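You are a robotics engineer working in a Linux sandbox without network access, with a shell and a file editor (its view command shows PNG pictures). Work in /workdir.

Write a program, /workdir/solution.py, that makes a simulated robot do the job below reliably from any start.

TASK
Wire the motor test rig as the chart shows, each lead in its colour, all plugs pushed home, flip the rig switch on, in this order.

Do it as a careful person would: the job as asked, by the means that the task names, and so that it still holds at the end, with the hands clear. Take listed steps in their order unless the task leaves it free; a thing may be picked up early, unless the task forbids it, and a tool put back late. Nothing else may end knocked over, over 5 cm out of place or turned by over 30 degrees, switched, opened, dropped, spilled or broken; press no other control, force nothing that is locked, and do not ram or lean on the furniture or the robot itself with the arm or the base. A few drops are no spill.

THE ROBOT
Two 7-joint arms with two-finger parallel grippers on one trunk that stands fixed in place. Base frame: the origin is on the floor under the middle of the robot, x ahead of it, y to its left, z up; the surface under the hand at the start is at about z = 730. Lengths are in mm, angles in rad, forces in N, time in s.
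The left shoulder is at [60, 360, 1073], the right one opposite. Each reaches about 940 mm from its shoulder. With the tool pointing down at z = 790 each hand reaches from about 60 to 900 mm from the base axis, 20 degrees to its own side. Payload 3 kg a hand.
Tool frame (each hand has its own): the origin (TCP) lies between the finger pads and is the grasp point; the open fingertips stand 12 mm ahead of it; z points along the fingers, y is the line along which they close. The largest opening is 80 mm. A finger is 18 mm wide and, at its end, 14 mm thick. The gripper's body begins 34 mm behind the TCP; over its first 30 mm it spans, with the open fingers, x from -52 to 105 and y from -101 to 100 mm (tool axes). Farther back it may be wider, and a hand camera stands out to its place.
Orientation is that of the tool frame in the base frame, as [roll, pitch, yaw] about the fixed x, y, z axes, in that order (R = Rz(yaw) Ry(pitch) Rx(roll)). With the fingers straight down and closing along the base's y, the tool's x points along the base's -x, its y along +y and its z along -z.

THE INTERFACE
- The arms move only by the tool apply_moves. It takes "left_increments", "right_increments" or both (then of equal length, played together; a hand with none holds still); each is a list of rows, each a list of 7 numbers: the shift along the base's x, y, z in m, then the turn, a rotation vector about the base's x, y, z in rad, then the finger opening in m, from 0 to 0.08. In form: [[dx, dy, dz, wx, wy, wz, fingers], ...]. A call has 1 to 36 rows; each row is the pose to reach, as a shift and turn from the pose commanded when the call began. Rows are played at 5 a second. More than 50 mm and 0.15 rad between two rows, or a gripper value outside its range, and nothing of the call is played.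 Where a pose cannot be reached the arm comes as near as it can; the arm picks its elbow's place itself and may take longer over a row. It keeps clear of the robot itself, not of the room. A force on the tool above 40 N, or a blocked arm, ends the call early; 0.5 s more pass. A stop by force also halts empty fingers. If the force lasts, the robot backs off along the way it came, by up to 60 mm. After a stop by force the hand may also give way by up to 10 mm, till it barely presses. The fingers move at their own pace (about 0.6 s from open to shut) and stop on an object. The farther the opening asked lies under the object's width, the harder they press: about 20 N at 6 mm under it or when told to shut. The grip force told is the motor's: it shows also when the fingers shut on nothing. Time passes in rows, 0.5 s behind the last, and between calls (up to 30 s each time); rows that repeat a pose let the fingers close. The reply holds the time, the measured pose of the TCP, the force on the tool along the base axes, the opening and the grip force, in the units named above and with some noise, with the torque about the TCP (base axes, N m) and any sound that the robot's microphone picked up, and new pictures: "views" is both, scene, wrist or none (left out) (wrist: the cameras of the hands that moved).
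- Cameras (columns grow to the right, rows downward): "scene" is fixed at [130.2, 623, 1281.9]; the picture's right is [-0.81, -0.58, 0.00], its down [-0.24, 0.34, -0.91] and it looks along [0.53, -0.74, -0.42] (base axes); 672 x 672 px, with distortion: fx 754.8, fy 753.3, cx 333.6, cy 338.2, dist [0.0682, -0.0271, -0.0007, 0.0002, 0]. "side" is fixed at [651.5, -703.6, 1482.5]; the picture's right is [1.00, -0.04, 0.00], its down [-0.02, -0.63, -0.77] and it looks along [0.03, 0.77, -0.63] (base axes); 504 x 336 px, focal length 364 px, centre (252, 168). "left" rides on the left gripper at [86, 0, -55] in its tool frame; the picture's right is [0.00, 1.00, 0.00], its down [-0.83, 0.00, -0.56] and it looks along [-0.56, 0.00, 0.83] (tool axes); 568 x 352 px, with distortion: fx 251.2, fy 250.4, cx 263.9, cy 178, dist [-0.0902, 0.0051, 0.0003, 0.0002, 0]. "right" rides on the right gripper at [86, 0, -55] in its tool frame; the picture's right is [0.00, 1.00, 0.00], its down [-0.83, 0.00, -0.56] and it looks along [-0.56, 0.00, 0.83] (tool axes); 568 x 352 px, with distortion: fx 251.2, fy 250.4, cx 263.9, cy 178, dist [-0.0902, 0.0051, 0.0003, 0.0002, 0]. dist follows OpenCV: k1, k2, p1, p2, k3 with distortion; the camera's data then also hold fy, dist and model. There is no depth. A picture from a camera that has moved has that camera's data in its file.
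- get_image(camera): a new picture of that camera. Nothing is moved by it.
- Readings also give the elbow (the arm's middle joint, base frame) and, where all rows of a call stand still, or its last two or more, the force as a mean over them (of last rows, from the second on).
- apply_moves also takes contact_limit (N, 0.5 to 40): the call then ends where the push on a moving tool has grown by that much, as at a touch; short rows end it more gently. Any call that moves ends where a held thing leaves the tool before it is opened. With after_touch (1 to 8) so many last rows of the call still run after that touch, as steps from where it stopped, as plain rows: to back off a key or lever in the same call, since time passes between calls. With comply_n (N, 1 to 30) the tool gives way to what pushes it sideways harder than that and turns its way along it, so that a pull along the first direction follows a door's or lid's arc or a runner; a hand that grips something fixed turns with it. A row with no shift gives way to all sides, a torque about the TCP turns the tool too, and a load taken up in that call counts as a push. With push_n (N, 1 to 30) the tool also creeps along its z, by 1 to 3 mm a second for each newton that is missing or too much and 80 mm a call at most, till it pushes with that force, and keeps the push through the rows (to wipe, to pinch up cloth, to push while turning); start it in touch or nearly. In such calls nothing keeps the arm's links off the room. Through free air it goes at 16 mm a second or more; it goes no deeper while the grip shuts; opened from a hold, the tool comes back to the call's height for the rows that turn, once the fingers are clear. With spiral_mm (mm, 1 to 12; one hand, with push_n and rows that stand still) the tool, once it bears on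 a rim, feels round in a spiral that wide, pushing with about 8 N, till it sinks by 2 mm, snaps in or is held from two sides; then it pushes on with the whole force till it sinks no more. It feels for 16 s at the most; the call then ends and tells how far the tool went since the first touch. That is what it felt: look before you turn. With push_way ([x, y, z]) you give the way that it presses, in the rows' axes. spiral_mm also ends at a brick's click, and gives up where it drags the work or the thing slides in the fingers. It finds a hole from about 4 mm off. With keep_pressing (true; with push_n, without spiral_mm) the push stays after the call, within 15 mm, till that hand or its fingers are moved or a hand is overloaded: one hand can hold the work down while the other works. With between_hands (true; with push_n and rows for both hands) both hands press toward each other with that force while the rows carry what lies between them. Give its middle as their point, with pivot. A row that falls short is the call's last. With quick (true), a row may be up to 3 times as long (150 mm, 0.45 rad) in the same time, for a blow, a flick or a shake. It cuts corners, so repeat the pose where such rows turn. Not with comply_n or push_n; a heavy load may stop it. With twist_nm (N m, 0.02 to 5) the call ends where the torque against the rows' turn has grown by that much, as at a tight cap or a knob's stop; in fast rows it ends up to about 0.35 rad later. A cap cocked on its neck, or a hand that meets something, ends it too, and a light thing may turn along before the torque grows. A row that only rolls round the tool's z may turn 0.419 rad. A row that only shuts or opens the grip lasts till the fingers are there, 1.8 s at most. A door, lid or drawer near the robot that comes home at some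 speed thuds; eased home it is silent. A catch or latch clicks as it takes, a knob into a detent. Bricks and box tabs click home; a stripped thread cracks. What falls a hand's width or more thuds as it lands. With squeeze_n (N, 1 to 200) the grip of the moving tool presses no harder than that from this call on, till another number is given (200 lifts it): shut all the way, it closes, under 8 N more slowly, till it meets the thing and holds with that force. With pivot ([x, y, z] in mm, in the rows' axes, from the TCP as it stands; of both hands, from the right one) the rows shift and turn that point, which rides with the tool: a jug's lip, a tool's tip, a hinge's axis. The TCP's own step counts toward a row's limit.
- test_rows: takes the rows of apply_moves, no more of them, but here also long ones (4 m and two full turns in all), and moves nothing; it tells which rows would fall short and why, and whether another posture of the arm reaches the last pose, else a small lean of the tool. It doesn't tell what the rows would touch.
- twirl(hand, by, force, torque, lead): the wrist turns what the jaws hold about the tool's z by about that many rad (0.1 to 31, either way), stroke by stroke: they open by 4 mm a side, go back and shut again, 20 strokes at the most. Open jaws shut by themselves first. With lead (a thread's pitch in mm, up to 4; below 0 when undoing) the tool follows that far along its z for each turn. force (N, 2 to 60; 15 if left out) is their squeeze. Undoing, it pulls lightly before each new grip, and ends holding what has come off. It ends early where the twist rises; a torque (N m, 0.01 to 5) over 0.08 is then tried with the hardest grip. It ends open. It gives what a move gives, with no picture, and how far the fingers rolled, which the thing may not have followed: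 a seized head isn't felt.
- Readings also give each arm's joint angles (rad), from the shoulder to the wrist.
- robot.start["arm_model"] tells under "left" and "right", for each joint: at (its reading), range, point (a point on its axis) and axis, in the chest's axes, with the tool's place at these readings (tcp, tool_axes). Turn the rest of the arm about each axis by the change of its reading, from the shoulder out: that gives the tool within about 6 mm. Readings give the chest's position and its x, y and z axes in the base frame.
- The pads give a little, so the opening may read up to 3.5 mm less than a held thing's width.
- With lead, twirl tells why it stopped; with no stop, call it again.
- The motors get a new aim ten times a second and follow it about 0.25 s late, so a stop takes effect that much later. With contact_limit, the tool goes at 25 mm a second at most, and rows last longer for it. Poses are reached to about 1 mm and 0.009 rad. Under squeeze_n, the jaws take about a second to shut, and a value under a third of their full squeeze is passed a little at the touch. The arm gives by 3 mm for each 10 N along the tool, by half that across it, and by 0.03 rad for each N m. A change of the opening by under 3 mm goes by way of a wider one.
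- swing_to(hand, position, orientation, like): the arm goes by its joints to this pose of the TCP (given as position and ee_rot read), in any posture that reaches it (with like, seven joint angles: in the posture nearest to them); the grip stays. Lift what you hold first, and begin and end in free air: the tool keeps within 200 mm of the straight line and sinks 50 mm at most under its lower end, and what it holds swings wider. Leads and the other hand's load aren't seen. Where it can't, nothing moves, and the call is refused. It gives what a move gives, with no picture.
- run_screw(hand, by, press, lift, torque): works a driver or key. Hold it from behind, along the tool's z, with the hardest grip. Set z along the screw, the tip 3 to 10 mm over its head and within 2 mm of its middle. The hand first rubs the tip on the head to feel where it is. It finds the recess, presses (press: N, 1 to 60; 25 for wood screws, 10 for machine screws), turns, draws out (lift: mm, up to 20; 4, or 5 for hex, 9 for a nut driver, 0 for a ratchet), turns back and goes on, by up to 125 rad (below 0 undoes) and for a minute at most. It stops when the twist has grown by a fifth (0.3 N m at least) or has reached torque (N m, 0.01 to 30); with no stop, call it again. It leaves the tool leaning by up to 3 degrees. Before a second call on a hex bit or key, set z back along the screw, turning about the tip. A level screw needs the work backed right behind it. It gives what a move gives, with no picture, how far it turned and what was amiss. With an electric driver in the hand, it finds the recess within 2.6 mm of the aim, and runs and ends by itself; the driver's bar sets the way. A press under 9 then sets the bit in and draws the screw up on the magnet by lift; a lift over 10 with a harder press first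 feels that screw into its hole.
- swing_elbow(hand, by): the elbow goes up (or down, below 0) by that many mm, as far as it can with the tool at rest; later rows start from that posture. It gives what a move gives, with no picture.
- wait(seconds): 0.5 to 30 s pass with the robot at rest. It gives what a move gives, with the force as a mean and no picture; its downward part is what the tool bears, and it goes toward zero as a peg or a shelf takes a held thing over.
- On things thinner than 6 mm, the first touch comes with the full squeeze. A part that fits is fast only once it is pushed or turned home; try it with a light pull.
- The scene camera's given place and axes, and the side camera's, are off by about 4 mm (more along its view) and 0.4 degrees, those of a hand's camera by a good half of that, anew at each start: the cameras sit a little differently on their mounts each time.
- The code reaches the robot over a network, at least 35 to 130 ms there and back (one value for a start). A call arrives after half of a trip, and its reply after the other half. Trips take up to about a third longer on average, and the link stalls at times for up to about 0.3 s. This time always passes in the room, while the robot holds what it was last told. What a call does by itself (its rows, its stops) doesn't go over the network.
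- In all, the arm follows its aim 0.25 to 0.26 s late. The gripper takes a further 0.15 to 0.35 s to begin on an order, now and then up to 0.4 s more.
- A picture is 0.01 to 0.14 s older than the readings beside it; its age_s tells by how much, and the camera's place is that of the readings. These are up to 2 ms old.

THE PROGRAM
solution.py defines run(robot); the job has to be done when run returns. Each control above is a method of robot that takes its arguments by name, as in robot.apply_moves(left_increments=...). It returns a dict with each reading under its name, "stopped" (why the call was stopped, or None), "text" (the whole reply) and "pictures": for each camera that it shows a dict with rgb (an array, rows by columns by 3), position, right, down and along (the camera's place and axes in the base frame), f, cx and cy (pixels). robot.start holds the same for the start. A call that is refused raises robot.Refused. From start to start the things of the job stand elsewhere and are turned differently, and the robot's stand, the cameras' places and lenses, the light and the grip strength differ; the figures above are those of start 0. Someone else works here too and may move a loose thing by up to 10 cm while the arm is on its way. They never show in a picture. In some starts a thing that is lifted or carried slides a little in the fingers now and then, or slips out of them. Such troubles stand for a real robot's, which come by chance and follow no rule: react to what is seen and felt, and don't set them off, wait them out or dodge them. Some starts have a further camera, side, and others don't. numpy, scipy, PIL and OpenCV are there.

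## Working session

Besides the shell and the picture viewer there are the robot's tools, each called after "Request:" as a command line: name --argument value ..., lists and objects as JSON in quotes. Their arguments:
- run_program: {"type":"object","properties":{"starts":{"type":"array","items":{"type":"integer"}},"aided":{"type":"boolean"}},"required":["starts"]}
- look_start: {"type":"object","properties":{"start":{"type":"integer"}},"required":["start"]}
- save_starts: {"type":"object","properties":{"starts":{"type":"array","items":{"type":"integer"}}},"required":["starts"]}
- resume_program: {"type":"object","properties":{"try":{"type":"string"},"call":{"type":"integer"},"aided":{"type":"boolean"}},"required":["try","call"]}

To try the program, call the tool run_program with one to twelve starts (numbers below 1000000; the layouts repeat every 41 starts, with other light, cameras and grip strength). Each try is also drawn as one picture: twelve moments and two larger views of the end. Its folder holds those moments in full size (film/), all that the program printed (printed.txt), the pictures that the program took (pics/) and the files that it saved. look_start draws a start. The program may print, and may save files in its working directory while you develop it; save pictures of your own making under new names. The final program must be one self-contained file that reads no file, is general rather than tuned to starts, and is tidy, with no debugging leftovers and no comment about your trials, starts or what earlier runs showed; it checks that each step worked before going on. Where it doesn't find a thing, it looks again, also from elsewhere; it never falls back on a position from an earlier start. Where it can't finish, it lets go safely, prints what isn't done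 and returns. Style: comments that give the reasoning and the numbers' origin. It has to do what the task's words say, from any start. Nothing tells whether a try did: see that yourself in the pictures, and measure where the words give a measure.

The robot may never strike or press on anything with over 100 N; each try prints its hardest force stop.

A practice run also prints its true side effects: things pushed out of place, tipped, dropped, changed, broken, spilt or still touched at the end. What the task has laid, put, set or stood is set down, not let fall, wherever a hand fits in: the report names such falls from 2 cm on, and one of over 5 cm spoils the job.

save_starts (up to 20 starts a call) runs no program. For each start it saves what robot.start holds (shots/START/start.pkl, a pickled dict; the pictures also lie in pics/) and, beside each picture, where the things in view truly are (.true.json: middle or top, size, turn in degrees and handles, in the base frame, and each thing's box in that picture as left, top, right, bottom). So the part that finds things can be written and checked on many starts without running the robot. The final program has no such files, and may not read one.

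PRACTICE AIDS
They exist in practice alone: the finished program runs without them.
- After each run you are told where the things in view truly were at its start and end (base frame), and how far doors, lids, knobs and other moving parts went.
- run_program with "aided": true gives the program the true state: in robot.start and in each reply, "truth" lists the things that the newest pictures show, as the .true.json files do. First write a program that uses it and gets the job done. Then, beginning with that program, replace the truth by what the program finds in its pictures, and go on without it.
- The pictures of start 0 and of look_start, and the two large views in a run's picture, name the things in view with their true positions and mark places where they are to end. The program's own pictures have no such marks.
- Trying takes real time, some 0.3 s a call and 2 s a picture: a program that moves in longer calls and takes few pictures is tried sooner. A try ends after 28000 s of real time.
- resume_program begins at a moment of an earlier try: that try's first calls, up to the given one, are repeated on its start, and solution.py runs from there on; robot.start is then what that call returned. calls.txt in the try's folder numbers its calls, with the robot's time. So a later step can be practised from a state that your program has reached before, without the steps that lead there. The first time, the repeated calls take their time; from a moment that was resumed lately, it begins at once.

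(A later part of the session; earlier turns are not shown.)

```bash
cd /workdir && cat src/p3*.py
```

```text
from p2_see import *
#---
# --------------------------------------------------------------------------------------
# The leads in space, from several views.  A plug is [X, Y, Z, yaw, pitch] of its barrel's
# middle and the way that its pin points.
# --------------------------------------------------------------------------------------
def plug_way(plug):
    yaw, pitch = plug[..., 3], plug[..., 4]
    return np.stack([np.cos(yaw) * np.cos(pitch), np.sin(yaw) * np.cos(pitch), np.sin(pitch)], -1)


def on_plug(plug, behind):
    """The point on a plug's axis so far behind its shoulder."""
    return plug[..., :3] + plug_way(plug) * (PLUG_BARREL / 2 - behind)


def seated_plug(socket):
    return np.r_[SOCKETS[socket] - [PLUG_BARREL / 2, 0, 0], 0.0, 0.0]


def plug_radius(behind):
    return np.interp(behind, [PLUG_BARREL, PLUG_LENGTH], [PLUG_RADIUS, CABLE_RADIUS + 0.6])


def descend(cost, start, sizes, rounds):
    """Pattern search: cost takes many parameter rows at once; the steps halve when stuck."""
    pattern = grid(*[[0, -1, 1]] * len(start)).reshape(-1, len(start)) * sizes
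    best, value = np.array(start, float), np.inf
    for level in range(rounds):
        for _ in range(4):
            tries = best + pattern / 2 ** level
            values = cost(tries)
            best, value = tries[values.argmin()], values.min()
            if values.argmin() == 0:
                break
    return best, value


def find_bench_edge(views):
    """X of the bench's front edge: where the brightness steps, all along the rig."""
    xs = np.arange(-420, -200, 1.0)
    spots = grid(xs, np.arange(-250, 250, 5.0), [0.0])[:, :, 0]
    steps = np.zeros(len(xs) - 4)
    for view in views:
        light, clear = view.sample(spots, np.log(view.grey + 10), view.clear)
        steps += ((light[4:] - light[:-4]) * (np.minimum(clear[4:], clear[:-4]) > 0.99)).sum(1)
    return xs[np.abs(steps).argmax() + 2]


class Sight:
    """What one view says about each colour: for every pixel the distance to the colour's
    edge (below 0 inside), whether the view can tell, and whether another lead is in front."""

    def __init__(self, view):
        self.view = view
        clear = view.clear
        spots = grid(np.arange(-280, -20, 6.0), np.arange(-250, 300, 6.0), [0.0]).reshape(-1, 3)
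        bench, shown = view.sample(spots, view.rgb, view.clear)
        bench = bench[shown > 0.99] if (shown > 0.99).sum() > 50 else view.rgb.reshape(-1, 3)
        size = view.lens[0, 0] * 26 / max(view.position[2], 80)         # two plugs side by side
        masks = colour_masks(view.rgb, np.median(bench, axis=0), size)
        # Blue and black can't be told from the housings and their shadows.
        off_rig = clear.copy()
        for x0, x1, y0, y1, top in RIG_BLOCKS[1:5]:
            edges = view.project(grid([x0 - 1.0, x1], np.linspace(y0, y1, 15), [0.0, top]))
            cv2.fillConvexPoly(off_rig, cv2.convexHull(edges.reshape(-1, 2).astype(np.int32)), 0.0)
        tells = {c: off_rig if c in ("blue", "black") else clear for c in COLOURS}
        shows = {c: (masks[c] * tells[c] > 0.45).astype(np.uint8) for c in COLOURS}
        # Slivers of shadow beside other leads are not black cable; glints are no holes.
        square = np.ones((3, 3), np.uint8)
        painted = cv2.dilate(sum(shows[c] for c in PAINTS), square)
        shows["black"] = cv2.morphologyEx(shows["black"], cv2.MORPH_CLOSE, square)
        shows["black"] &= cv2.morphologyEx(shows["black"], cv2.MORPH_OPEN, square) | (painted == 0)
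        bridge = cv2.getStructuringElement(cv2.MORPH_ELLIPSE, (int(size * 0.4) | 1,) * 2)
        self.maps = {}
        for colour, own in shows.items():
            hidden = (cv2.dilate(sum(shows[c] for c in COLOURS if c != colour), square) > 0) & (own == 0)
            whole = (own > 0) | (hidden & (cv2.morphologyEx(own, cv2.MORPH_CLOSE, bridge) > 0))
            edge = np.where(whole, 0.5 - depth_inside(whole), depth_inside(~whole) - 0.5)
            self.maps[colour] = np.dstack([edge, tells[colour], hidden]).astype(np.float32)

    def read(self, colour, points):
        """At each point: mm to the colour's edge, 1 if the view can tell, 1 if hidden."""
        values = self.view.sample(points, self.maps[colour])[0]
        scale = np.abs((points - self.view.position) @ self.view.axes[2]) / self.view.lens[0, 0]
        return values[..., 0] * scale, 1.0 * (values[..., 1] > 0.99), values[..., 2]

    def plug_misfit(self, colour, plugs):
        """Summed misfit of the plugs' outlines, and the number of points that were in view."""
        way = plug_way(plugs)[:, None]
        ray = unit(plugs[:, None, :3] - self.view.position)
        side = unit(np.cross(way, ray))
        over = np.cross(way, side)
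        over *= -np.sign((over * ray).sum(-1, keepdims=True) * (way * ray).sum(-1, keepdims=True))
        flank = np.array([2.5, 7, 11.5, 16, 20, 24, 27.5])
        rim = np.radians([30, 50, 130, 150])              # the pin hides the middle of the rim
        core = np.array([7.0, 13, 19, 36, 42])            # the last two lie on the cable
        behind = np.r_[flank, flank, np.full(4, 0.5), core]
        sideways = np.r_[plug_radius(flank), -plug_radius(flank), PLUG_RADIUS * np.cos(rim), 0 * core]
        upwards = np.r_[0 * flank, 0 * flank, PLUG_RADIUS * np.sin(rim), 0 * core]
        points = (plugs[:, None, :3] + way * (PLUG_BARREL / 2 - behind)[:, None]
                  + side * sideways[:, None] + over * upwards[:, None])
        edge, tells, hidden = self.read(colour, points)
        miss = edge - np.r_[np.zeros(18), -4.8, -4.8, -4.8, -1.0, -1.0]
        miss[:, 18:21] = np.maximum(miss[:, 18:21], 0)
        miss[:, 21:] = np.sign(miss[:, 21:]) * np.maximum(np.abs(miss[:, 21:]) - 1, 0)
        misfit = miss ** 2 / (miss ** 2 + 1.5 ** 2)
        weight = np.r_[np.ones(14), np.full(4, 2.0), np.ones(5)] * tells
        return (weight * np.minimum(misfit, 1 - 0.6 * hidden)).sum(1), weight.sum(1)


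class Lead:
    """A lead as it was last seen.  Its curve begins at the first of its loose plugs."""

    def __init__(self, colour, plugs, curve):
        self.colour, self.plugs, self.curve = colour, plugs, curve
        self.ends = np.array([on_plug(plug, behind) for plug in plugs
                              for behind in range(-15, 30, 5)]).reshape(-1, 3)
        self.points = np.r_[self.ends, curve]
        self.beneath = set()            # the colours of the leads that pass over it


class Scene:
    """Several sights of the leads, taken while nothing moved."""

    def __init__(self, sights):
        self.sights = list(sights)

    def gap(self, colour, points):
        """A lower bound on the distance in mm from each point to the lead of that colour."""
        gap = np.full(points.shape[:-1], -99.0)
        count = np.zeros(points.shape[:-1])
        for sight in self.sights:
            edge, tells, _ = sight.read(colour, points)
            gap, count = np.where(tells > 0, np.maximum(gap, edge), gap), count + tells
        # One view alone can't place anything that is off the bench.
        return np.where((count > 1) | ((count == 1) & (points[..., 2] < 12)), gap, 30.0)

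    def lying_over(self, colour, points):
        """The colours of the leads that pass over any of these points of a lead."""
        _, tells, hidden = np.stack([sight.read(colour, points) for sight in self.sights], axis=1)
        beneath = (tells * hidden).sum(0) > 0.6 * np.maximum(tells.sum(0), 1)
        column = points[:, None] + np.outer(np.r_[4, np.arange(16, 60, 4)], [0, 0, 1])
        # The views can't tell 4 mm of height, but they show which cable hides the other.
        return {other for other in COLOURS if other != colour
                for met in [self.gap(other, column) < 0.3] if (met[:, 0] & beneath).any() or met[:, 1:].any()}

    def plug_misfit(self, colour, plugs):
        """About 0.1 for a true plug, over 0.4 for anything else."""
        sums = np.sum([sight.plug_misfit(colour, plugs) for sight in self.sights], axis=0)
        lowest = plugs[:, 2] - PLUG_RADIUS - PLUG_BARREL / 2 * np.abs(np.sin(plugs[:, 4]))
        # Where the views leave it open, a plug lies flat on the bench.
        resting = 0.05 * np.maximum(-lowest, 0) + 0.015 * np.tanh((plugs[:, 2] - PLUG_RADIUS) / 3)
        return (sums[0] + 5.0) / (sums[1] + 8.0) + resting + 0.03 * np.abs(plugs[:, 4])

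    def fit_plug(self, colour, guess):
        return descend(lambda plugs: self.plug_misfit(colour, plugs), guess,
                       [2.0, 2.0, 2.0, 0.16, 0.16], 4)

    def plugs(self, colour, bench_edge, hints=()):
        """[(misfit, plug)] for what looks like loose plugs of a colour, the surest first."""
        spots = grid(np.arange(bench_edge + 8, 110, 2.0), np.arange(-380, 380, 2.0), [PLUG_RADIUS, 11])
        total, count = np.zeros(spots.shape[:-1]), np.zeros(spots.shape[:-1])
        for sight in self.sights:
            edge, tells, _ = sight.read(colour, spots)
            total, count = total + tells * np.clip(-edge, 0, 5), count + tells
        thickness = total / np.maximum(count, 1) - 0.6 / np.maximum(count, 0.1)
        guesses = list(hints)
        for _ in range(7):
            spot = spots[np.unravel_index(thickness.argmax(), thickness.shape)]
            if thickness.max() < 2.6:
                break
            thickness[np.linalg.norm(spots - spot, axis=-1) < 10] = 0
            tries = np.array([np.r_[spot + along * heading(yaw), yaw, 0] for along in range(-8, 9, 2)
                              for yaw in np.arange(-np.pi, np.pi, np.pi / 18)])
            misfit = self.plug_misfit(colour, tries)
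            first = tries[misfit.argmin()]
            turned = np.abs(wrap(tries[:, 3] - first[3])) > 2
            guesses += [first, tries[turned][misfit[turned].argmin()]]
        found = []
        for plug, misfit in sorted((self.fit_plug(colour, g) for g in guesses), key=lambda f: f[1]):
            views = sum(sight.read(colour, plug[None, :3])[1][0] for sight in self.sights)
            at_socket = np.linalg.norm(SOCKETS - on_plug(plug, 0), axis=1).min() < 20
            if (misfit < 0.4 and views > 1 and not at_socket
                    and all(np.linalg.norm(plug[:3] - other[:3]) > 9 for _, other in found)):
                found.append((misfit, np.r_[plug[:3], wrap(plug[3]), plug[4]]))
        return found

    def lead(self, colour, bench_edge, socket=None):
        """The lead of a colour, or None; socket is the one that holds one end of it, if any."""
        if socket is None:
            pairs = combinations(self.plugs(colour, bench_edge)[:3], 2)
        else:
            # The cable also leads to a plug that doesn't lie on the bench.
            curve, _ = self.trace(colour, seated_plug(socket))
            x, y, z = way = unit(curve[-1] - curve[-4])
            hint = np.r_[curve[-1] + way * (PLUG_LENGTH - PLUG_BARREL / 2), np.arctan2(y, x), np.arcsin(z)]
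            pairs = [(found, (0.15, seated_plug(socket)))
                     for found in self.plugs(colour, bench_edge, [hint])[:2]]
        best = (1.25, None)
        for (misfit, plug), (other_misfit, other) in pairs:
            if misfit + other_misfit + 0.2 < best[0]:
                curve, cable_misfit = self.trace(colour, plug, other)
                doubt = misfit + other_misfit + 0.25 * cable_misfit
                if doubt < best[0]:
                    best = (doubt, Lead(colour, [plug, other][:2 if socket is None else 1], curve))
                    best[1].doubt = (misfit, other_misfit, cable_misfit)  #dev
        if best[1]:
            best[1].beneath = self.lying_over(colour, best[1].points)
        return best[1]

    def plug_gap(self, colour, socket):
        """How many mm a plug of the colour stands out of the socket, or None if there is none."""
        gaps = np.arange(-2, PIN_LENGTH, 0.25)
        tries = seated_plug(socket) + grid(-gaps, [-0.6, 0, 0.6], [0.0], [0.0], [0.0]).reshape(-1, 5)
        misfit = self.plug_misfit(colour, tries)
        self.last = misfit.min()  #dev
        return gaps[misfit.argmin() // 3] if misfit.min() < 0.42 else None

    def cable_misfit(self, colour, points):
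        """mm by which the points miss the middle of a cable, on average over the views."""
        total, count = np.full(len(points), 1.0), np.full(len(points), 0.5)
        for sight in self.sights:
            edge, tells, hidden = sight.read(colour, points)
            miss = np.minimum(np.clip(edge + CABLE_RADIUS, 0, 6), 6 - 4.2 * hidden)
            total, count = total + tells * miss, count + tells
        return total / count

    def trace(self, colour, plug, end=None):
        """The cable from a plug on, as points 5 mm apart, and its mean misfit.

        A beam search over smooth curves of the cable's length; with end, the other plug.
        """
        step, width = 5.0, 250
        cone = np.array([(0.0, 0.0)] + [(bend, turn) for bend, count in ((0.11, 6), (0.24, 10), (0.42, 12))
                                        for turn in np.arange(count) * 2 * np.pi / count])
        curves, ways, costs = on_plug(plug, PLUG_LENGTH)[None, None], -plug_way(plug)[None], np.zeros(1)
        best = (np.inf, None)
        for count in range(1, int(CABLE_LENGTH / step) + (4 if end is not None else 1)):
            level = unit(np.cross(ways, [0.01, 0.02, 1.0]))[:, None]
            aside = level * np.cos(cone[:, 1:]) + np.cross(ways[:, None], level) * np.sin(cone[:, 1:])
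            ways = (ways[:, None] * np.cos(cone[:, :1]) + aside * np.sin(cone[:, :1])).reshape(-1, 3)
            parents = np.repeat(np.arange(len(curves)), len(cone))
            points = curves[parents, -1] + step * ways
            # Bends cost a little; so does height, as the views can't always tell it.
            costs = ((costs[:, None] + 5 * cone[:, 0] ** 2).ravel() + self.cable_misfit(colour, points)
                     + 0.15 * np.tanh((points[:, 2] - CABLE_RADIUS) / 5) + np.maximum(1.5 - points[:, 2], 0))
            if end is not None:
                # No curve may stray farther from its end than the rest of the cable reaches.
                left = np.linalg.norm(points - on_plug(end, PLUG_LENGTH), axis=1)
                costs += 0.3 * np.maximum(left - (CABLE_LENGTH + 20 - count * step), 0)
            order = np.argsort(costs)[:12 * width]
            cells = np.c_[points[order] / 1.5, ways[order] / 0.3].round()      # keeps the beam wide
            keep = order[np.sort(np.unique(cells, axis=0, return_index=True)[1])[:width]]
            curves = np.concatenate([curves[parents[keep]], points[keep, None]], axis=1)
            ways, costs = ways[keep], costs[keep]
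            if end is not None and count * step > CABLE_LENGTH - 25:
                totals = costs + left[keep]
                best = min(best, (totals.min() / count, curves[totals.argmin()]), key=lambda b: b[0])
        return (best[1], best[0]) if end is not None else (curves[0], costs[0] / count)


def held_plug(view, colour, guess):
    """The plug between the pads, seen with the bench behind it; None if none is there.

    The camera looks along the plug at 26 degrees, so its outline grows by 1 mm for every
    3 degrees of pitch.  How far it is from the camera hardly shows, and is left to the guess.
    """
    ray = unit(guess[:3] - view.position)
    across, up = np.meshgrid(np.arange(-6, 6.1, 0.4), np.arange(-24, 20, 0.4))
    side = view.tcp_axes[:, 1]
    spots = guess[:3] + across[..., None] * side + up[..., None] * np.cross(ray, side)
    rgb, clear = view.sample(spots, view.rgb, view.off_fingers(margin=0.6))
    bench = np.percentile(rgb[clear > 0.99], 80, axis=0)
    # Each of the five colours is dark in at least one channel, and the bench in none.
    lightest = (rgb / np.maximum(bench, 1)).min(axis=2)
    own = np.median(lightest[(np.abs(up) < 3) & (np.abs(across) < 3.5)])
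    if own > 0.6:
        return None
    shows = ramp(lightest, 0.8, own)
    # The cable, in the middle, would pass for more of the plug.
    weight = ((shows - 0.5) * clear * ((up > 0) | (np.abs(across) > 2.6))).ravel()
    rays = unit(spots.reshape(-1, 3) - view.position)[weight != 0]
    behind = np.arange(0, PLUG_LENGTH + 1, 3.0)

    def plugs_for(changes):
        return guess + changes @ [[*plug_way(guess), 0, 0], [0, 0, 1, 0, 0], [0, 0, 0, 0, 1]]

    def cost(changes):
        costs = changes ** 2 @ [0.05, 0.15, 0]
        for number, plug in enumerate(plugs_for(changes)):
            way, centres = plug_way(plug), on_plug(plug, behind[:, None]) - view.position
            crossings = rays[:, None] * np.outer(1 / (rays @ way), centres @ way)[..., None]
            outside = (np.linalg.norm(crossings - centres, axis=2) - plug_radius(behind)).min(1)
            costs[number] -= 0.4 ** 2 * ramp(outside, 0.4, -0.4) @ weight[weight != 0]
        return costs
    return plugs_for(descend(cost, np.zeros(3), [1.5, 1.5, 0.1], 4)[0])


def knob_y(view):
    """Y of the red switch knob, seen from in front of it; None if it isn't to be seen."""
    spots = KNOB + grid(np.arange(-12, 16, 0.5), np.arange(-30, 20, 0.5), [4.0])[:, :, 0]
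    edge, tells, _ = Sight(view).read("red", spots)
    red = (edge < 0) & (tells > 0)
    return spots[red][:, 1].mean() if red.sum() > 300 else None
```

```bash
cd /workdir && cat src/p4*.py src/p5*.py
```

```text
from p3_scene import *
#---
# --------------------------------------------------------------------------------------
# The arms.  A pose is [X, Y, Z, yaw, tilt] of the TCP in the rig frame.
# --------------------------------------------------------------------------------------
SHOULDER = np.array([60.0, 360.0])            # given, for the left arm
PARKING = np.array([430.0, 540.0, 1030.0])    # base frame; clear of the other arm's work
TRAVEL_Z = 140.0                              # fingertips above the motor, the tallest part
OPEN = 80.0


def pose(position, yaw=0.0, tilt=0.0):
    return np.r_[position, yaw, tilt].astype(float)


def shifted(old, x=0.0, y=0.0, z=0.0):
    return old + [x, y, z, 0, 0]


def at_height(old, z):
    return shifted(old, z=z - old[2])


def camera_pose(position, yaw, tilt):
    """The pose that puts the hand's camera at the position."""
    return pose(np.asarray(position) - tool_axes(yaw, tilt) @ CAMERA_IN_TOOL, yaw, tilt)


class Arms:
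    """Moves one hand at a time; the other is parked, since the hands are 200 mm wide."""

    def __init__(self, robot):
        self.robot, self.reply = robot, robot.start
        self.frame = Frame((0, 0, BENCH_Z))
        self.mounts = {hand: np.zeros(6) for hand in SIDE}
        self.hand, self.opening = None, OPEN

    def reading(self, name, hand=None):
        return self.reply[f"{hand or self.hand}_{name}"]

    def axes(self, hand=None):
        """The tool's axes in the rig frame."""
        return self.frame.axes.T @ Rotation.from_euler("xyz", self.reading("ee_rot", hand)).as_matrix()

    def pose(self, hand=None):
        axes = self.axes(hand)
        return self.unwound(pose(self.frame.from_base(self.reading("position", hand)),
                                 np.arctan2(-axes[0, 1], axes[1, 1]), np.arcsin(-axes[2, 0])), hand)

    def from_shoulder(self, position, hand):
        return self.frame.to_base(position)[:2] - SHOULDER * [1, SIDE[hand]]

    def easy_yaw(self, goal, hand):
        """The yaw that leaves the last joint in the middle of its range (from arm_model)."""
        x, y = self.from_shoulder(goal[:3], hand)
        return np.arctan2(y, x) - self.frame.yaw - SIDE[hand] * np.pi / 4

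    def unwound(self, goal, hand=None):
        """The same pose, with the yaw that the wrist reaches without passing its stop."""
        middle = self.easy_yaw(goal, hand or self.hand)
        return pose(goal[:3], middle + wrap(goal[3] - middle), goal[4])

    def strain(self, poses, hand):
        """0 where all poses are well in the arm's reach, 1 at its limits."""
        worst = 0.0
        for goal in poses:
            # From arm_model: the wrist is 207 mm behind the TCP.  The elbow is straight with it
            # 800 mm from the shoulder and at its stop at 290 mm, where the wrist flips over.
            wrist = goal[:3] - 207 * tool_axes(*goal[3:])[:, 2]
            reach = np.linalg.norm(self.from_shoulder(wrist, hand))
            twist = abs(wrap(goal[3] - self.easy_yaw(goal, hand)))      # its stop is at 2.86
            worst = max(worst, (reach - 700) / 80, (380 - reach) / 62, (twist - 2.2) / 0.55)
        return worst

    def effort(self, poses, hand):
        """What it costs to use the hand: little in easy reach, steeply more at the limits."""
        return 0.4 * self.strain(poses, hand) ** 4 + 0.08 * (hand != self.hand)

    def easier_hand(self, poses):
        return min(SIDE, key=lambda hand: self.effort(poses, hand))

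    def rows(self, poses, opening):
        here, axes = self.pose()[:3], self.axes()
        return [[*(self.frame.axes @ (goal[:3] - here) / 1000),
                 *(self.frame.axes @ Rotation.from_matrix(tool_axes(*goal[3:]) @ axes.T).as_rotvec()),
                 opening / 1000] for goal in poses]

    def steps(self, path, length, turn):
        poses, last = [], self.pose()
        for goal in map(self.unwound, path):
            change = goal - last
            count = int(max(np.linalg.norm(change[:3]) / length, np.abs(change[3:]).sum() / turn)) + 1
            leg = np.linspace(last, goal, count + 1)
            # A straight line may pass too near the shoulder: bow it outwards.
            out = np.array([self.from_shoulder(p[:3], self.hand) for p in leg])
            reach = np.linalg.norm(out, axis=1)
            short = np.maximum(min(reach[0], reach[-1], 400) - reach, 0)
            leg[:, :2] += (unit(out) * short[:, None]) @ self.frame.axes[:2, :2]
            poses += list(leg[1:])
            last = goal
        return poses

    def play(self, rows, **options):
        self.reply = self.robot.apply_moves(**{self.hand + "_increments": rows}, **options)
        return not self.reply["stopped"]

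    def hold(self, count, opening=None, **options):
        self.opening = self.opening if opening is None else opening
        return self.play([[0.0] * 6 + [self.opening / 1000]] * count, **options)

    def move(self, *path, opening=None, step=40.0, settle=0, views="none", **options):
        """Go through the poses, step mm a row.  False if stopped or fallen short."""
        self.opening = self.opening if opening is None else opening
        poses = self.steps(path, step, 0.13 * min(step / 25, 1))
        while poses:
            # A call has at most 36 rows, and its rotation vectors must stay under half a turn.
            start = self.pose()
            count = next((n for n, p in enumerate(poses) if n == 32 or abs(p[3] - start[3]) > 2.4),
                         len(poses))
            part, poses = poses[:count], poses[count:]
            rows = self.rows(part + part[-1:] * (0 if poses else settle), self.opening)
            if not self.play(rows, views="none" if poses else views, **options):
                return False
        return self.miss(path[-1]) < 8

    def miss(self, goal):
        """How far the hand is from a pose, in mm; a turn counts as at 60 mm from the TCP."""
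        turn = Rotation.from_matrix(tool_axes(*goal[3:]) @ self.axes().T).magnitude()
        return max(np.linalg.norm(self.pose()[:3] - goal[:3]), 60 * turn)

    def trim(self, goal):
        """Take out the millimetre or so that friction leaves after a move."""
        for _ in range(2):
            if self.miss(goal) > 0.8:
                self.move(goal, settle=1)

    def rise(self):
        """Straight up, by feel; if a cable has caught the hand, give it slack and slip out."""
        for way in ((0, 0), (25, 0), (-50, 0), (25, 30), (0, -60), (0, 30)):
            here = self.pose()
            if here[2] > TRAVEL_Z - 5:
                return
            if any(way):
                aside = about_z(here[3]) @ [*way, -np.clip(here[2] - 75, 0, 25)]
                aside[0] = min(aside[0], max(-60 - here[0], 0))         # never into the rig
                self.move(shifted(here, *aside), contact_limit=5)
            self.move(at_height(self.pose(), TRAVEL_Z), contact_limit=4 if way != (0, 30) else 12)
        if self.pose()[2] < TRAVEL_Z - 20:
            raise Trouble(f"the {self.hand} hand is caught and can't rise")

    def travel(self, goal, **options):
        """To a pose in free air, over the top of everything."""
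        self.rise()
        over = [at_height(goal, TRAVEL_Z)] if goal[2] < TRAVEL_Z else []
        return self.move(*over, goal, **options)

    def park(self):
        if self.hand:
            spot = PARKING * [1, SIDE[self.hand], 1]
            self.rise()
            # First high enough for the things that stand beside the rig.
            self.move(at_height(self.pose(), max(self.pose()[2], 220)),
                      pose(self.frame.from_base(spot), -self.frame.yaw), opening=OPEN)
            if self.contorted() or np.linalg.norm(self.reading("position") - spot) > 30:
                self.reply = self.robot.swing_to(
                    hand=self.hand, position=spot.tolist(), orientation=[np.pi, 0.0, np.pi],
                    like=list(self.robot.start[self.hand + "_joint angles"]))
            if np.linalg.norm(self.reading("position") - spot) > 60:
                raise Trouble(f"the {self.hand} hand doesn't get out of the way")
        self.hand = None

    def contorted(self):
        """Whether the arm has left its elbow-up posture, in which joints 3 and 5 are near 0."""
        return np.abs(self.reading("joint angles"))[[2, 4]].max() > 1.5

    def use(self, hand):
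        if hand != self.hand or self.contorted():
            self.park()
            self.hand, self.opening = hand, OPEN

    def view(self):
        return View(self.reply, self.hand).place(self.frame, self.mounts[self.hand])

    def look_from(self, goal, hand=None, opening=OPEN):
        """A picture from the pose, or from as near to it as the arm gets."""
        self.use(hand or self.easier_hand([goal]))
        self.travel(goal, opening=opening, settle=2, views="wrist")
        if self.hand not in self.reply["pictures"]:
            self.hold(2, views="wrist")
        return self.view()
from p4_arms import *
#---
# --------------------------------------------------------------------------------------
# Where a hand fits
# --------------------------------------------------------------------------------------
PLUG_TILT = 0.17        # the least that keeps the hand's front off the motor is 0.12
GRIP_BEHIND = 13.0      # pads' middle behind the shoulder: 4 mm stay free for going home
CABLE_OPENING = 14.0    # 5 mm to spare on either side of a cable
LOOP_REACH = 158.0      # how far a wired lead hangs out in front of its sockets
TIP_ROOM = 0.7          # under the fingertips, when they take something off the bench


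def underside(opening):
    """Points on the hand's lower faces, in tool axes: (fingertips, the rest)."""
    def patch(xs, ys, z):
        return grid(np.linspace(*xs), np.linspace(*ys), [z]).reshape(-1, 3)

    def pair(points):
        return np.r_[points, points * [1, -1, 1]]
    inner = opening / 2
    tips = pair(patch((-FINGER_HALF_WIDTH, FINGER_HALF_WIDTH, 5), (inner, inner + FINGER_THICKNESS, 4),
                      FINGER_TIP))
    return tips, np.r_[pair(patch((-9, 9, 3), (inner + 20, inner + 27, 2), -22.0)),       # knuckles
                       patch((-21, 21, 5), (-101, 101, 21), -34.0),                       # body
                       patch((-52, -30, 3), (-30, 30, 7), -42.0),                         # box
                       patch((73, 105, 4), (-17, 17, 4), -47.0),                          # camera
                       patch((-46, 46, 5), (-46, 46, 5), -100.0)]                         # wrist


def placed(points, goal):
    return goal[:3] + points @ tool_axes(*goal[3:]).T


def hits_rig(goal, opening, seated, margin=5.0):
    """Whether the hand, coming down to the pose, would touch the rig or a plug in it."""
    x, y, z = placed(np.vstack(underside(opening)), goal).T
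    blocks = RIG_BLOCKS + tuple((-45, 0, SOCKET_Y[k] - 6, SOCKET_Y[k] + 6, SOCKET_Z + 6) for k in seated)
    return any(((x > x0 - margin) & (x < x1 + margin) & (y > y0 - margin) & (y < y1 + margin)
                & (z < top + margin)).any() for x0, x1, y0, y1, top in blocks)


def crowding(scene, colour, goal, opening):
    """How much leads are in the way of a grasp: 0 none, from 1 on the fingers would meet one."""
    tips, rest = (placed(points, goal) for points in underside(opening))
    between = placed(grid([-9, -3, 3, 9], np.linspace(-0.4, 0.4, 5) * opening, [FINGER_TIP]).reshape(-1, 3), goal)

    def above(points, heights):
        return (points[:, None] + np.outer(heights, [0, 0, 1])).reshape(-1, 3)
    way_down = np.r_[1.5, 5, 9, np.arange(14, 80, 6)]
    fingers, jaws = above(tips, way_down), above(between, way_down)
    body = above(rest[rest[:, 2] < 80], [0, 8, 16, 24])
    nearest, pressed = np.inf, 0
    for other in COLOURS:
        gaps = np.split(scene.gap(other, np.r_[fingers, jaws, body]), np.cumsum([len(fingers), len(jaws)]))
        nearest = min(nearest, gaps[0].min(), gaps[1].min() if other != colour else np.inf)
        pressed += (gaps[2] < 1).sum()
    return np.interp(nearest, [-2, 0.3, 1.5, 4, 9], [2, 1, 0.5, 0.15, 0]) + 0.6 * np.tanh(pressed / 10)


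def tcp_height(tilt):
    """The TCP's height when the lowest corner of the fingertips just clears the bench."""
    return TIP_ROOM + FINGER_TIP * np.cos(tilt) + FINGER_HALF_WIDTH * np.sin(abs(tilt))


def plug_grasp(plug, yaw):
    """The pose and opening for taking a plug; shutting the jaws turns it to the hand's yaw."""
    askew = abs(wrap(yaw - plug[3]))
    opening = 2 * (PLUG_RADIUS / np.cos(askew) + FINGER_HALF_WIDTH * np.tan(askew) + 4)
    middle = on_plug(plug, GRIP_BEHIND)
    z = tcp_height(PLUG_TILT) + max(middle[2] - PLUG_RADIUS - 4, 0)
    back = (z - middle[2]) * np.tan(PLUG_TILT) * heading(yaw)
    return pose([*(middle - back)[:2], z], yaw, PLUG_TILT), opening


def socket_pose(socket, gap=0.0):
    """Where the hand is when the plug that it took off the bench stands gap mm from home."""
    above = tcp_height(PLUG_TILT) - PLUG_RADIUS
    behind = gap + GRIP_BEHIND + above * np.tan(PLUG_TILT)
    return pose(SOCKETS[socket] + [-behind, 0, above], 0, PLUG_TILT)


def in_jaws(points, goal, opening):
    """Which points are over or under the fingers and the gap between them."""
    x, y, _ = ((points - goal[:3]) @ about_z(goal[3])).T
    return (np.abs(x) < FINGER_HALF_WIDTH + 3) & (np.abs(y) < opening / 2 + FINGER_THICKNESS + 2)


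def cable_grasps(lead, index):
    """Poses for pinching the cable at a point of its curve, with the camera on either side."""
    piece = lead.curve[index - 2:index + 3]
    # The jaws shut across the upright plane that the piece lies in.
    way = np.linalg.svd(piece[:, :2] - piece[:, :2].mean(0))[2][0]
    way *= np.sign(way @ (piece[0] - piece[-1])[:2]) or 1
    middle = (piece.mean(0) + lead.curve[index]) / 2
    goal = pose([*middle[:2], tcp_height(0) + max(middle[2] - 8, 0)], np.arctan2(way[1], way[0]))
    # Only this piece may get between the jaws: cable above the pads would hang on them later.
    rest = np.r_[lead.ends, lead.curve[:max(index - 6, 0)], lead.curve[index + 7:]]
    if (rest[in_jaws(rest, goal, CABLE_OPENING), 2] > goal[2] - FINGER_TIP - 4).any() or (
            lead.curve[in_jaws(lead.curve, goal, CABLE_OPENING), 2] > goal[2] + 4).any():
        return []
    return [goal, goal + [0, 0, 0, np.pi, 0]]


def laid_lead(colour, x, y):
    """A lead as it comes to lie in a U with its plugs at x, y; its legs settle 74 mm apart."""
    turn = np.linspace(0, np.pi, 60)
    curve = np.c_[x - 20 - (LEAD_SPAN - 20) * np.sin(turn), y + 37 * np.tanh(3 * np.cos(turn)),
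                  np.full(60, CABLE_RADIUS)]
    return Lead(colour, [np.array([x, y + side, PLUG_RADIUS, 0, 0]) for side in (37, -37)], curve)


def nearness(lead, others):
    """0 if there is room round the lead, 1 or more if it crosses another or has one at its plugs."""
    if not others:
        return 0.0
    theirs = cKDTree(np.vstack([other.points for other in others])[:, :2])
    their_ends = cKDTree(np.vstack([other.ends for other in others] + [[1e4] * 3])[:, :2])
    # A finger needs 30 mm from the middle of one plug to the middle of the next.
    at_plugs = min(theirs.query(lead.ends[:, :2])[0].min(), their_ends.query(lead.points[:, :2])[0].min())
    return ramp(at_plugs, 48, 24) ** 2 + ramp(theirs.query(lead.curve[:, :2])[0].min(), 14, 4)


def under_loops(points):
    """How far any of the points reaches into the strip that the wired leads will hang over."""
    return np.maximum(np.minimum(points[:, 0] + LOOP_REACH, 205 - np.abs(points[:, 1])), 0).max()


def laying_path(end, length):
    """From hanging to lying: once the pins touch, the hand backs away and keeps the legs taut."""
    return [shifted(end, length * ahead, 0, length * up)
            for ahead, up in ((1.08, 1.12), (0.71, 0.85), (0.33, 0.62), (0.08, 0.3), (0, 0))]
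```

```bash
cd /workdir && sed -n 1,290p src/p6_job.py
```

```text
from p5_plan import *
#---
# --------------------------------------------------------------------------------------
# The job
# --------------------------------------------------------------------------------------
# The leads are first laid side by side, so that none is under another or ends up under a
# wired one.  Five lanes fit between the other things on the bench.
LANES = (250.0, 125.0, 0.0, -125.0, -250.0)
LANE_X = -190.0         # the barrels, with the pins just outside the reach of wired leads
CARRY_Z = 90.0          # a carried plug passes over the wired leads
PLUG_WIDTHS, CABLE_WIDTHS = (8.5, 12.0), (1.3, 4.6)     # the pads give by up to 3.5 mm


class Job:
    def __init__(self, robot):
        self.arms = Arms(robot)
        self.socket_views = []
        self.bench_edge = None
        self.wiring = {}                # colour: its two sockets
        self.seated = set()             # sockets with a plug in them
        self.pushed_again = set()
        self.leads = {}                 # colour: Lead
        self.taken_from = None          # where what the hand holds can be put back
        self.switched_on = False

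    # ---- Looking ----------------------------------------------------------------------
    def locate_rig(self):
        """Find the rig, and learn from its sockets how each camera sits on its hand."""
        arms = self.arms
        for hand in SIDE:
            arms.hand = hand
            arms.park()
        views = []
        for spot in ((330, 60, 290), (330, -60, 290), (300, -260, 330), (300, 260, 330),
                     (420, 0, 330), (220, 0, 360)):
            views.append(arms.look_from(camera_pose(spot, 0, 0.1)).place(Frame(), np.zeros(6)))
            frame = find_rig(views) if len(views) > 1 else None
            if frame:
                break
        else:
            raise Trouble("the rig's sockets aren't to be seen")
        arms.frame = frame
        for farther in (0, 40):
            for hand in sorted(SIDE, key=lambda h: h != arms.hand):
                for yaw, tilt, distance in ((-0.6, 0.15, 170), (0, 0.25, 200), (0.6, 0.15, 170),
                                            (0, -0.1, 160)):
                    # The sockets are to appear just below the fingers, as central as can be reached.
                    back = (distance + farther) * tool_axes(yaw, tilt) @ [-0.44, 0, 0.9]
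                    goals = [camera_pose([0, y * SIDE[hand], SOCKET_Z] - back, yaw, tilt)
                             for y in (60, 100, 140, 180, 20, -20, -60, -100)]
                    goal = min(goals, key=lambda g: max(arms.strain([g], hand), 0.5))
                    self.socket_views.append(arms.look_from(goal, hand))
            arms.frame, arms.mounts, agree = fit_rig(self.socket_views, arms.frame, arms.mounts,
                                                     BENCH_Z, 1.5)
            if min(agree.values()) >= 12:
                return
        raise Trouble("the rig's sockets can't be measured")

    def read_chart(self):
        for x, y, z, tilt in ((-170, 0, 200, 0.45), (-150, 70, 210, 0.5), (-150, -70, 210, 0.5),
                              (-220, 0, 230, 0.55)):
            # The fingers hide a part of the chart, so the camera is turned on the spot.
            goals = [camera_pose((x, y, z), yaw, tilt) for yaw in (-0.25, 0.25)]
            hand = self.arms.easier_hand(goals)
            self.wiring = read_chart([self.arms.look_from(goal, hand) for goal in goals])
            if self.wiring:
                return
        raise Trouble("the chart can't be read")

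    def look_down(self, spots, height=235.0):
        """Views straight down from over the spots; at this height a pixel is under 1 mm."""
        goals = [camera_pose((x, y, height), 0, -0.35) for x, y in spots]
        if self.arms.hand == "right":
            goals.reverse()
        return [self.arms.look_from(goal) for goal in goals]

    def look_over_bench(self, shift=0.0):
        """A zigzag of views, so that every point is seen from three places not in line."""
        return self.look_down([(-120 - 120 * (n % 2) + shift, y)
                               for n, y in enumerate(np.linspace(285, -285, 7) + shift / 2)])

    def free_sockets(self, colour):
        return [socket for socket in self.wiring[colour] if socket not in self.seated]

    def note(self, scene, colour):
        """Find the lead in the scene and remember it; None if it isn't there."""
        socket = next((s for s in self.wiring[colour] if s in self.seated), None)
        lead = scene.lead(colour, self.bench_edge, socket)
        if lead:
            self.leads[colour] = lead
        print("  note", colour, lead and (np.round(lead.doubt, 2), [p[:4].round(1).tolist() for p in lead.plugs]))  #dev
        return lead

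    def survey(self, views=None):
        """Find all leads that aren't wired yet; look again from other places if one is missing."""
        views = views or self.look_over_bench()
        for shift in (45.0, -40.0, None):
            scene = Scene(map(Sight, views))
            missing = [c for c in COLOURS if self.free_sockets(c) and not self.note(scene, c)]
            if not missing or shift is None:
                return scene, missing
            views = self.look_over_bench(shift) + self.look_down([(-40, 310), (-60, 260)])

    def find(self, colour, whole):
        """A fresh look at a lead, or just at its loose plugs: (lead, scene)."""
        if colour in self.leads:
            last = self.leads[colour]
            x, y, _ = last.points.mean(0) - [25, 0, 0] if whole else last.ends.mean(0) - [30, 0, 0]
            x, y = min(x, -70), np.clip(y, -290, 290)
            scene = Scene(map(Sight, self.look_down([(x + 10, y + 75), (x - 70, y), (x + 10, y - 75)])))
            if self.note(scene, colour):
                return self.leads[colour], scene
        scene, missing = self.survey()
        return None if colour in missing else self.leads[colour], scene

    def measure_bench(self):
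        """Find the bench's edge, feel its height where it is bare, and find the leads on it."""
        arms = self.arms
        views = self.look_over_bench()
        self.bench_edge = find_bench_edge(views)
        scene = Scene(map(Sight, views))
        spots = grid(np.arange(self.bench_edge + 30, -100, 10), np.arange(-200, 200, 10), [2.0])
        spots = spots.reshape(-1, 3)
        room = np.min([scene.gap(colour, spots) for colour in COLOURS], axis=0)
        for _ in range(3):
            spot = spots[room.argmax()]
            room[np.linalg.norm(spots - spot, axis=1) < 40] = 0
            goal = pose(spot + [0, 0, FINGER_TIP + 3])
            arms.use(arms.easier_hand([goal]))
            if (arms.travel(at_height(goal, CARRY_Z), opening=0) and arms.move(goal, contact_limit=5)
                    and not arms.move(shifted(goal, z=-12), step=1, contact_limit=3)):
                z = arms.reading("position")[2] - FINGER_TIP
                print("bench", z, arms.frame.origin)  #dev
                # Fingers that stopped on a cable would be 4 mm too high.
                if z < arms.frame.origin[2] + 3:
                    arms.frame, arms.mounts, _ = fit_rig(self.socket_views, arms.frame, arms.mounts, z, 0.1)
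                    self.survey([view.place(arms.frame, arms.mounts[view.hand]) for view in views])
                    return
        raise Trouble("the bench can't be felt")

    # ---- Taking and letting go --------------------------------------------------------
    def holds(self, widths):
        return widths[0] < self.arms.reading("grip_width") < widths[1]

    def take(self, goal, opening, widths):
        """Come down by feel and shut the jaws; True if they hold a thing of the right width."""
        arms = self.arms
        near = shifted(goal, z=12)
        if arms.move(near, opening=opening, contact_limit=6):
            arms.trim(near)
            arms.move(goal, step=3, contact_limit=4, settle=1)
            if not arms.reply["stopped"] and arms.pose()[2] > goal[2] + 0.5:
                arms.move(goal, step=1, contact_limit=4, settle=1)
        print("  take", (arms.pose() - arms.unwound(goal)).round(1), end=" ")  #dev
        # A finger that stands on a cable is 3 mm short of its place.
        if arms.miss(goal) < 4 and arms.pose()[2] < goal[2] + 2.2:
            arms.hold(3, opening=0, squeeze_n=200)
            print(arms.reading("grip_width"))  #dev
            if self.holds(widths):
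                self.taken_from = arms.pose()
                return True
            self.let_go()
        print("FAILED")  #dev
        arms.rise()
        return False

    def let_go(self):
        """Open just enough: wider, the fingers could wedge on something beside them."""
        self.arms.hold(3, opening=self.arms.reading("grip_width") + 8)
        self.taken_from = None

    def put_back(self):
        """Set down what the hand holds, where it was taken from."""
        arms = self.arms
        if self.taken_from is not None and arms.reading("grip_width") > CABLE_WIDTHS[0]:
            if arms.pose()[0] > -50 and arms.pose()[2] > 40:
                arms.move(shifted(arms.pose(), x=-30), contact_limit=15)        # off the sockets
            height = max(arms.pose()[2], CARRY_Z)
            if np.linalg.norm((arms.pose() - self.taken_from)[:2]) > 10:
                arms.move(at_height(arms.pose(), height), at_height(self.taken_from, height),
                          contact_limit=10)
            arms.move(shifted(self.taken_from, z=2), contact_limit=5)
        self.let_go()
        arms.rise()

    # ---- Moving a lead by its cable ---------------------------------------------------
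    def others(self, colour, leaving_out=()):
        return [lead for other, lead in self.leads.items()
                if other != colour and other not in leaving_out and self.free_sockets(other)]

    def cable_holds(self, lead, scene, costs):
        """(cost, index, pose) for the places where the cable can be pinched, of {index: cost}."""
        holds = []
        for index, cost in costs.items():
            cost += 0.3 * max(scene.cable_misfit(lead.colour, lead.curve[index, None])[0] - 1, 0)
            for goal in cable_grasps(lead, index):
                crowded = crowding(scene, lead.colour, goal, CABLE_OPENING)
                # Two cables between the pads feel like one.
                if crowded < 0.9 and not hits_rig(goal, CABLE_OPENING, self.seated):
                    holds.append((cost + crowded, index, goal))
        return sorted(holds, key=lambda hold: hold[0])[:10]

    def plan_whole(self, lead, scene, lane, unmoved):
        """Ways to lift a loose lead by its bend and lay it in a free place near the lane."""
        arms, count = self.arms, len(lead.curve)
        places = []
        for x in LANE_X + np.array([0, 15, 30, 55, 80, 105]):
            for y in np.arange(LANES[-1] - 5, LANES[0] + 6, 15):
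                laid = laid_lead(lead.colour, x, y)
                places.append((0.002 * (x - LANE_X) + 0.012 * min(abs(y - lane), 20 + 0.4 * abs(y - lane))
                               + 0.03 * under_loops(laid.ends)
                               + nearness(laid, self.others(lead.colour, unmoved))
                               + 0.1 * nearness(laid, self.others(lead.colour)), x, y))
        # The bend is in the middle of the cable; held elsewhere, the lead comes to lie askew.
        middle = (count - 1) / 2
        holds = self.cable_holds(lead, scene, {n: 0.07 * abs(n - middle) for n in range(4, count - 4)
                                               if abs(n - middle) < 8 or n % 2})
        for (place_cost, x, y), hand, yaw in product(sorted(places)[:40], SIDE, (np.pi / 2, -np.pi / 2)):
            for hold_cost, index, grasp in holds:
                longer = 5 * abs(index - middle)
                end = pose([x - LEAD_SPAN, y, tcp_height(0) + 2], yaw)
                path = laying_path(end, LEAD_SPAN + 30 + longer)
                # Leaning the hand draws its wrist in, where the arm would be stretched.
                lean = min((0.0, 0.3, -0.3), key=lambda tilt: max(
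                    arms.strain([path[0] + [0, 0, 0, 0, tilt]], hand), 0.6))
                path = [p + [0, 0, 0, 0, lean * part] for p, part in zip(path, (1, 0.8, 0.5, 0.2, 0))]
                turn = abs(arms.unwound(grasp, hand)[3] - arms.unwound(end, hand)[3])
                lifted = at_height(grasp, path[0][2] + 25)
                yield (place_cost + hold_cost + 0.04 * turn + arms.effort([grasp, path[0], end], hand),
                       hand, index, grasp, [lifted, shifted(path[0], z=25)], path,
                       laid_lead(lead.colour, x, y))

    def plan_half(self, lead, scene):
        """Ways to bring the loose end of a half-wired lead out into the open, pointing sideways."""
        arms = self.arms
        socket = next(s for s in self.wiring[lead.colour] if s in self.seated)
        holds = self.cable_holds(lead, scene, {n: 0.04 * abs(n - 6) for n in range(3, 26)})
        for side, aside, x in product((1, -1), (110, 150, 190), (-175, -205)):
            plug = np.array([x, SOCKET_Y[socket] + side * aside, PLUG_RADIUS, side * np.pi / 2, 0])
            laid = Lead(lead.colour, [plug], on_plug(plug, PLUG_LENGTH + np.arange(0.0, 60, 5)[:, None]))
            place_cost = nearness(laid, self.others(lead.colour)) + ramp(abs(plug[1]), 270, 300) * 3
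            for (hold_cost, index, grasp), hand in product(holds, SIDE):
                spot = on_plug(plug, PLUG_LENGTH + 5 * index)
                if np.linalg.norm(spot - lead.curve[-1]) > CABLE_LENGTH - 5 * index - 25:
                    continue
                backwards = heading(grasp[3]) @ (lead.curve[index - 2] - lead.curve[index + 2]) < 0
                end = pose([*spot[:2], tcp_height(0) + 3], plug[3] + np.pi * backwards)
                turn = abs(arms.unwound(grasp, hand)[3] - arms.unwound(end, hand)[3])
                high = CARRY_Z + 2 * index
                path = [shifted(end, 0, side * 2 * index, high - end[2]), shifted(end, z=50), end]
                yield (place_cost + hold_cost + 0.15 * turn + arms.effort([grasp, end], hand),
                       hand, index, grasp, [at_height(grasp, high)], path, laid)

    def move_lead(self, colour, lane, unmoved=()):
        """Pinch a lead's cable and lay the lead where its plugs can be taken."""
        arms = self.arms
        lead, scene = self.find(colour, whole=True)
        if not lead:
            return False
        plans = (self.plan_whole(lead, scene, lane, unmoved) if len(lead.plugs) == 2
                 else self.plan_half(lead, scene))
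        plan = min(plans, key=lambda p: p[0], default=None)
        if not plan:
            return False
        cost, hand, index, grasp, lift, path, laid = plan
        print(arms.reply["t"], "move", colour, hand, round(cost, 2), index, grasp.round(1), path[-1].round(1))  #dev
        # Someone may have moved it meanwhile.
        closer = Scene([Sight(arms.look_from(at_height(grasp, grasp[2] + CARRY_Z), hand, CABLE_OPENING))])
        if closer.cable_misfit(colour, lead.curve[index - 1:index + 2]).mean() > 3.5:
            print("  not there")  #dev
            return False
        if not self.take(grasp, CABLE_OPENING, CABLE_WIDTHS):
            return False
        # Slowly, so that whatever lies on the lead slides off it while it is still low.
        guard = {"contact_limit": 8} if self.seated else {}         # wired leads don't give way
        if not (arms.move(lift[0], contact_limit=8) and self.holds(CABLE_WIDTHS)
                and arms.move(*lift[1:], path[0], step=22, settle=2, **guard)
                and self.holds(CABLE_WIDTHS)):
            print("  LOST", arms.reply["stopped"], arms.reading("grip_width"))  #dev
            self.put_back()
            return False
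        # A hard pinch flattens the bend and spreads the legs.
        arms.move(*path[1:-1], step=15, squeeze_n=3)
        arms.move(path[-1], contact_limit=8)
        self.let_go()
        arms.hold(2, opening=18, squeeze_n=200)
        arms.rise()
        self.leads[colour] = laid
        return True
```

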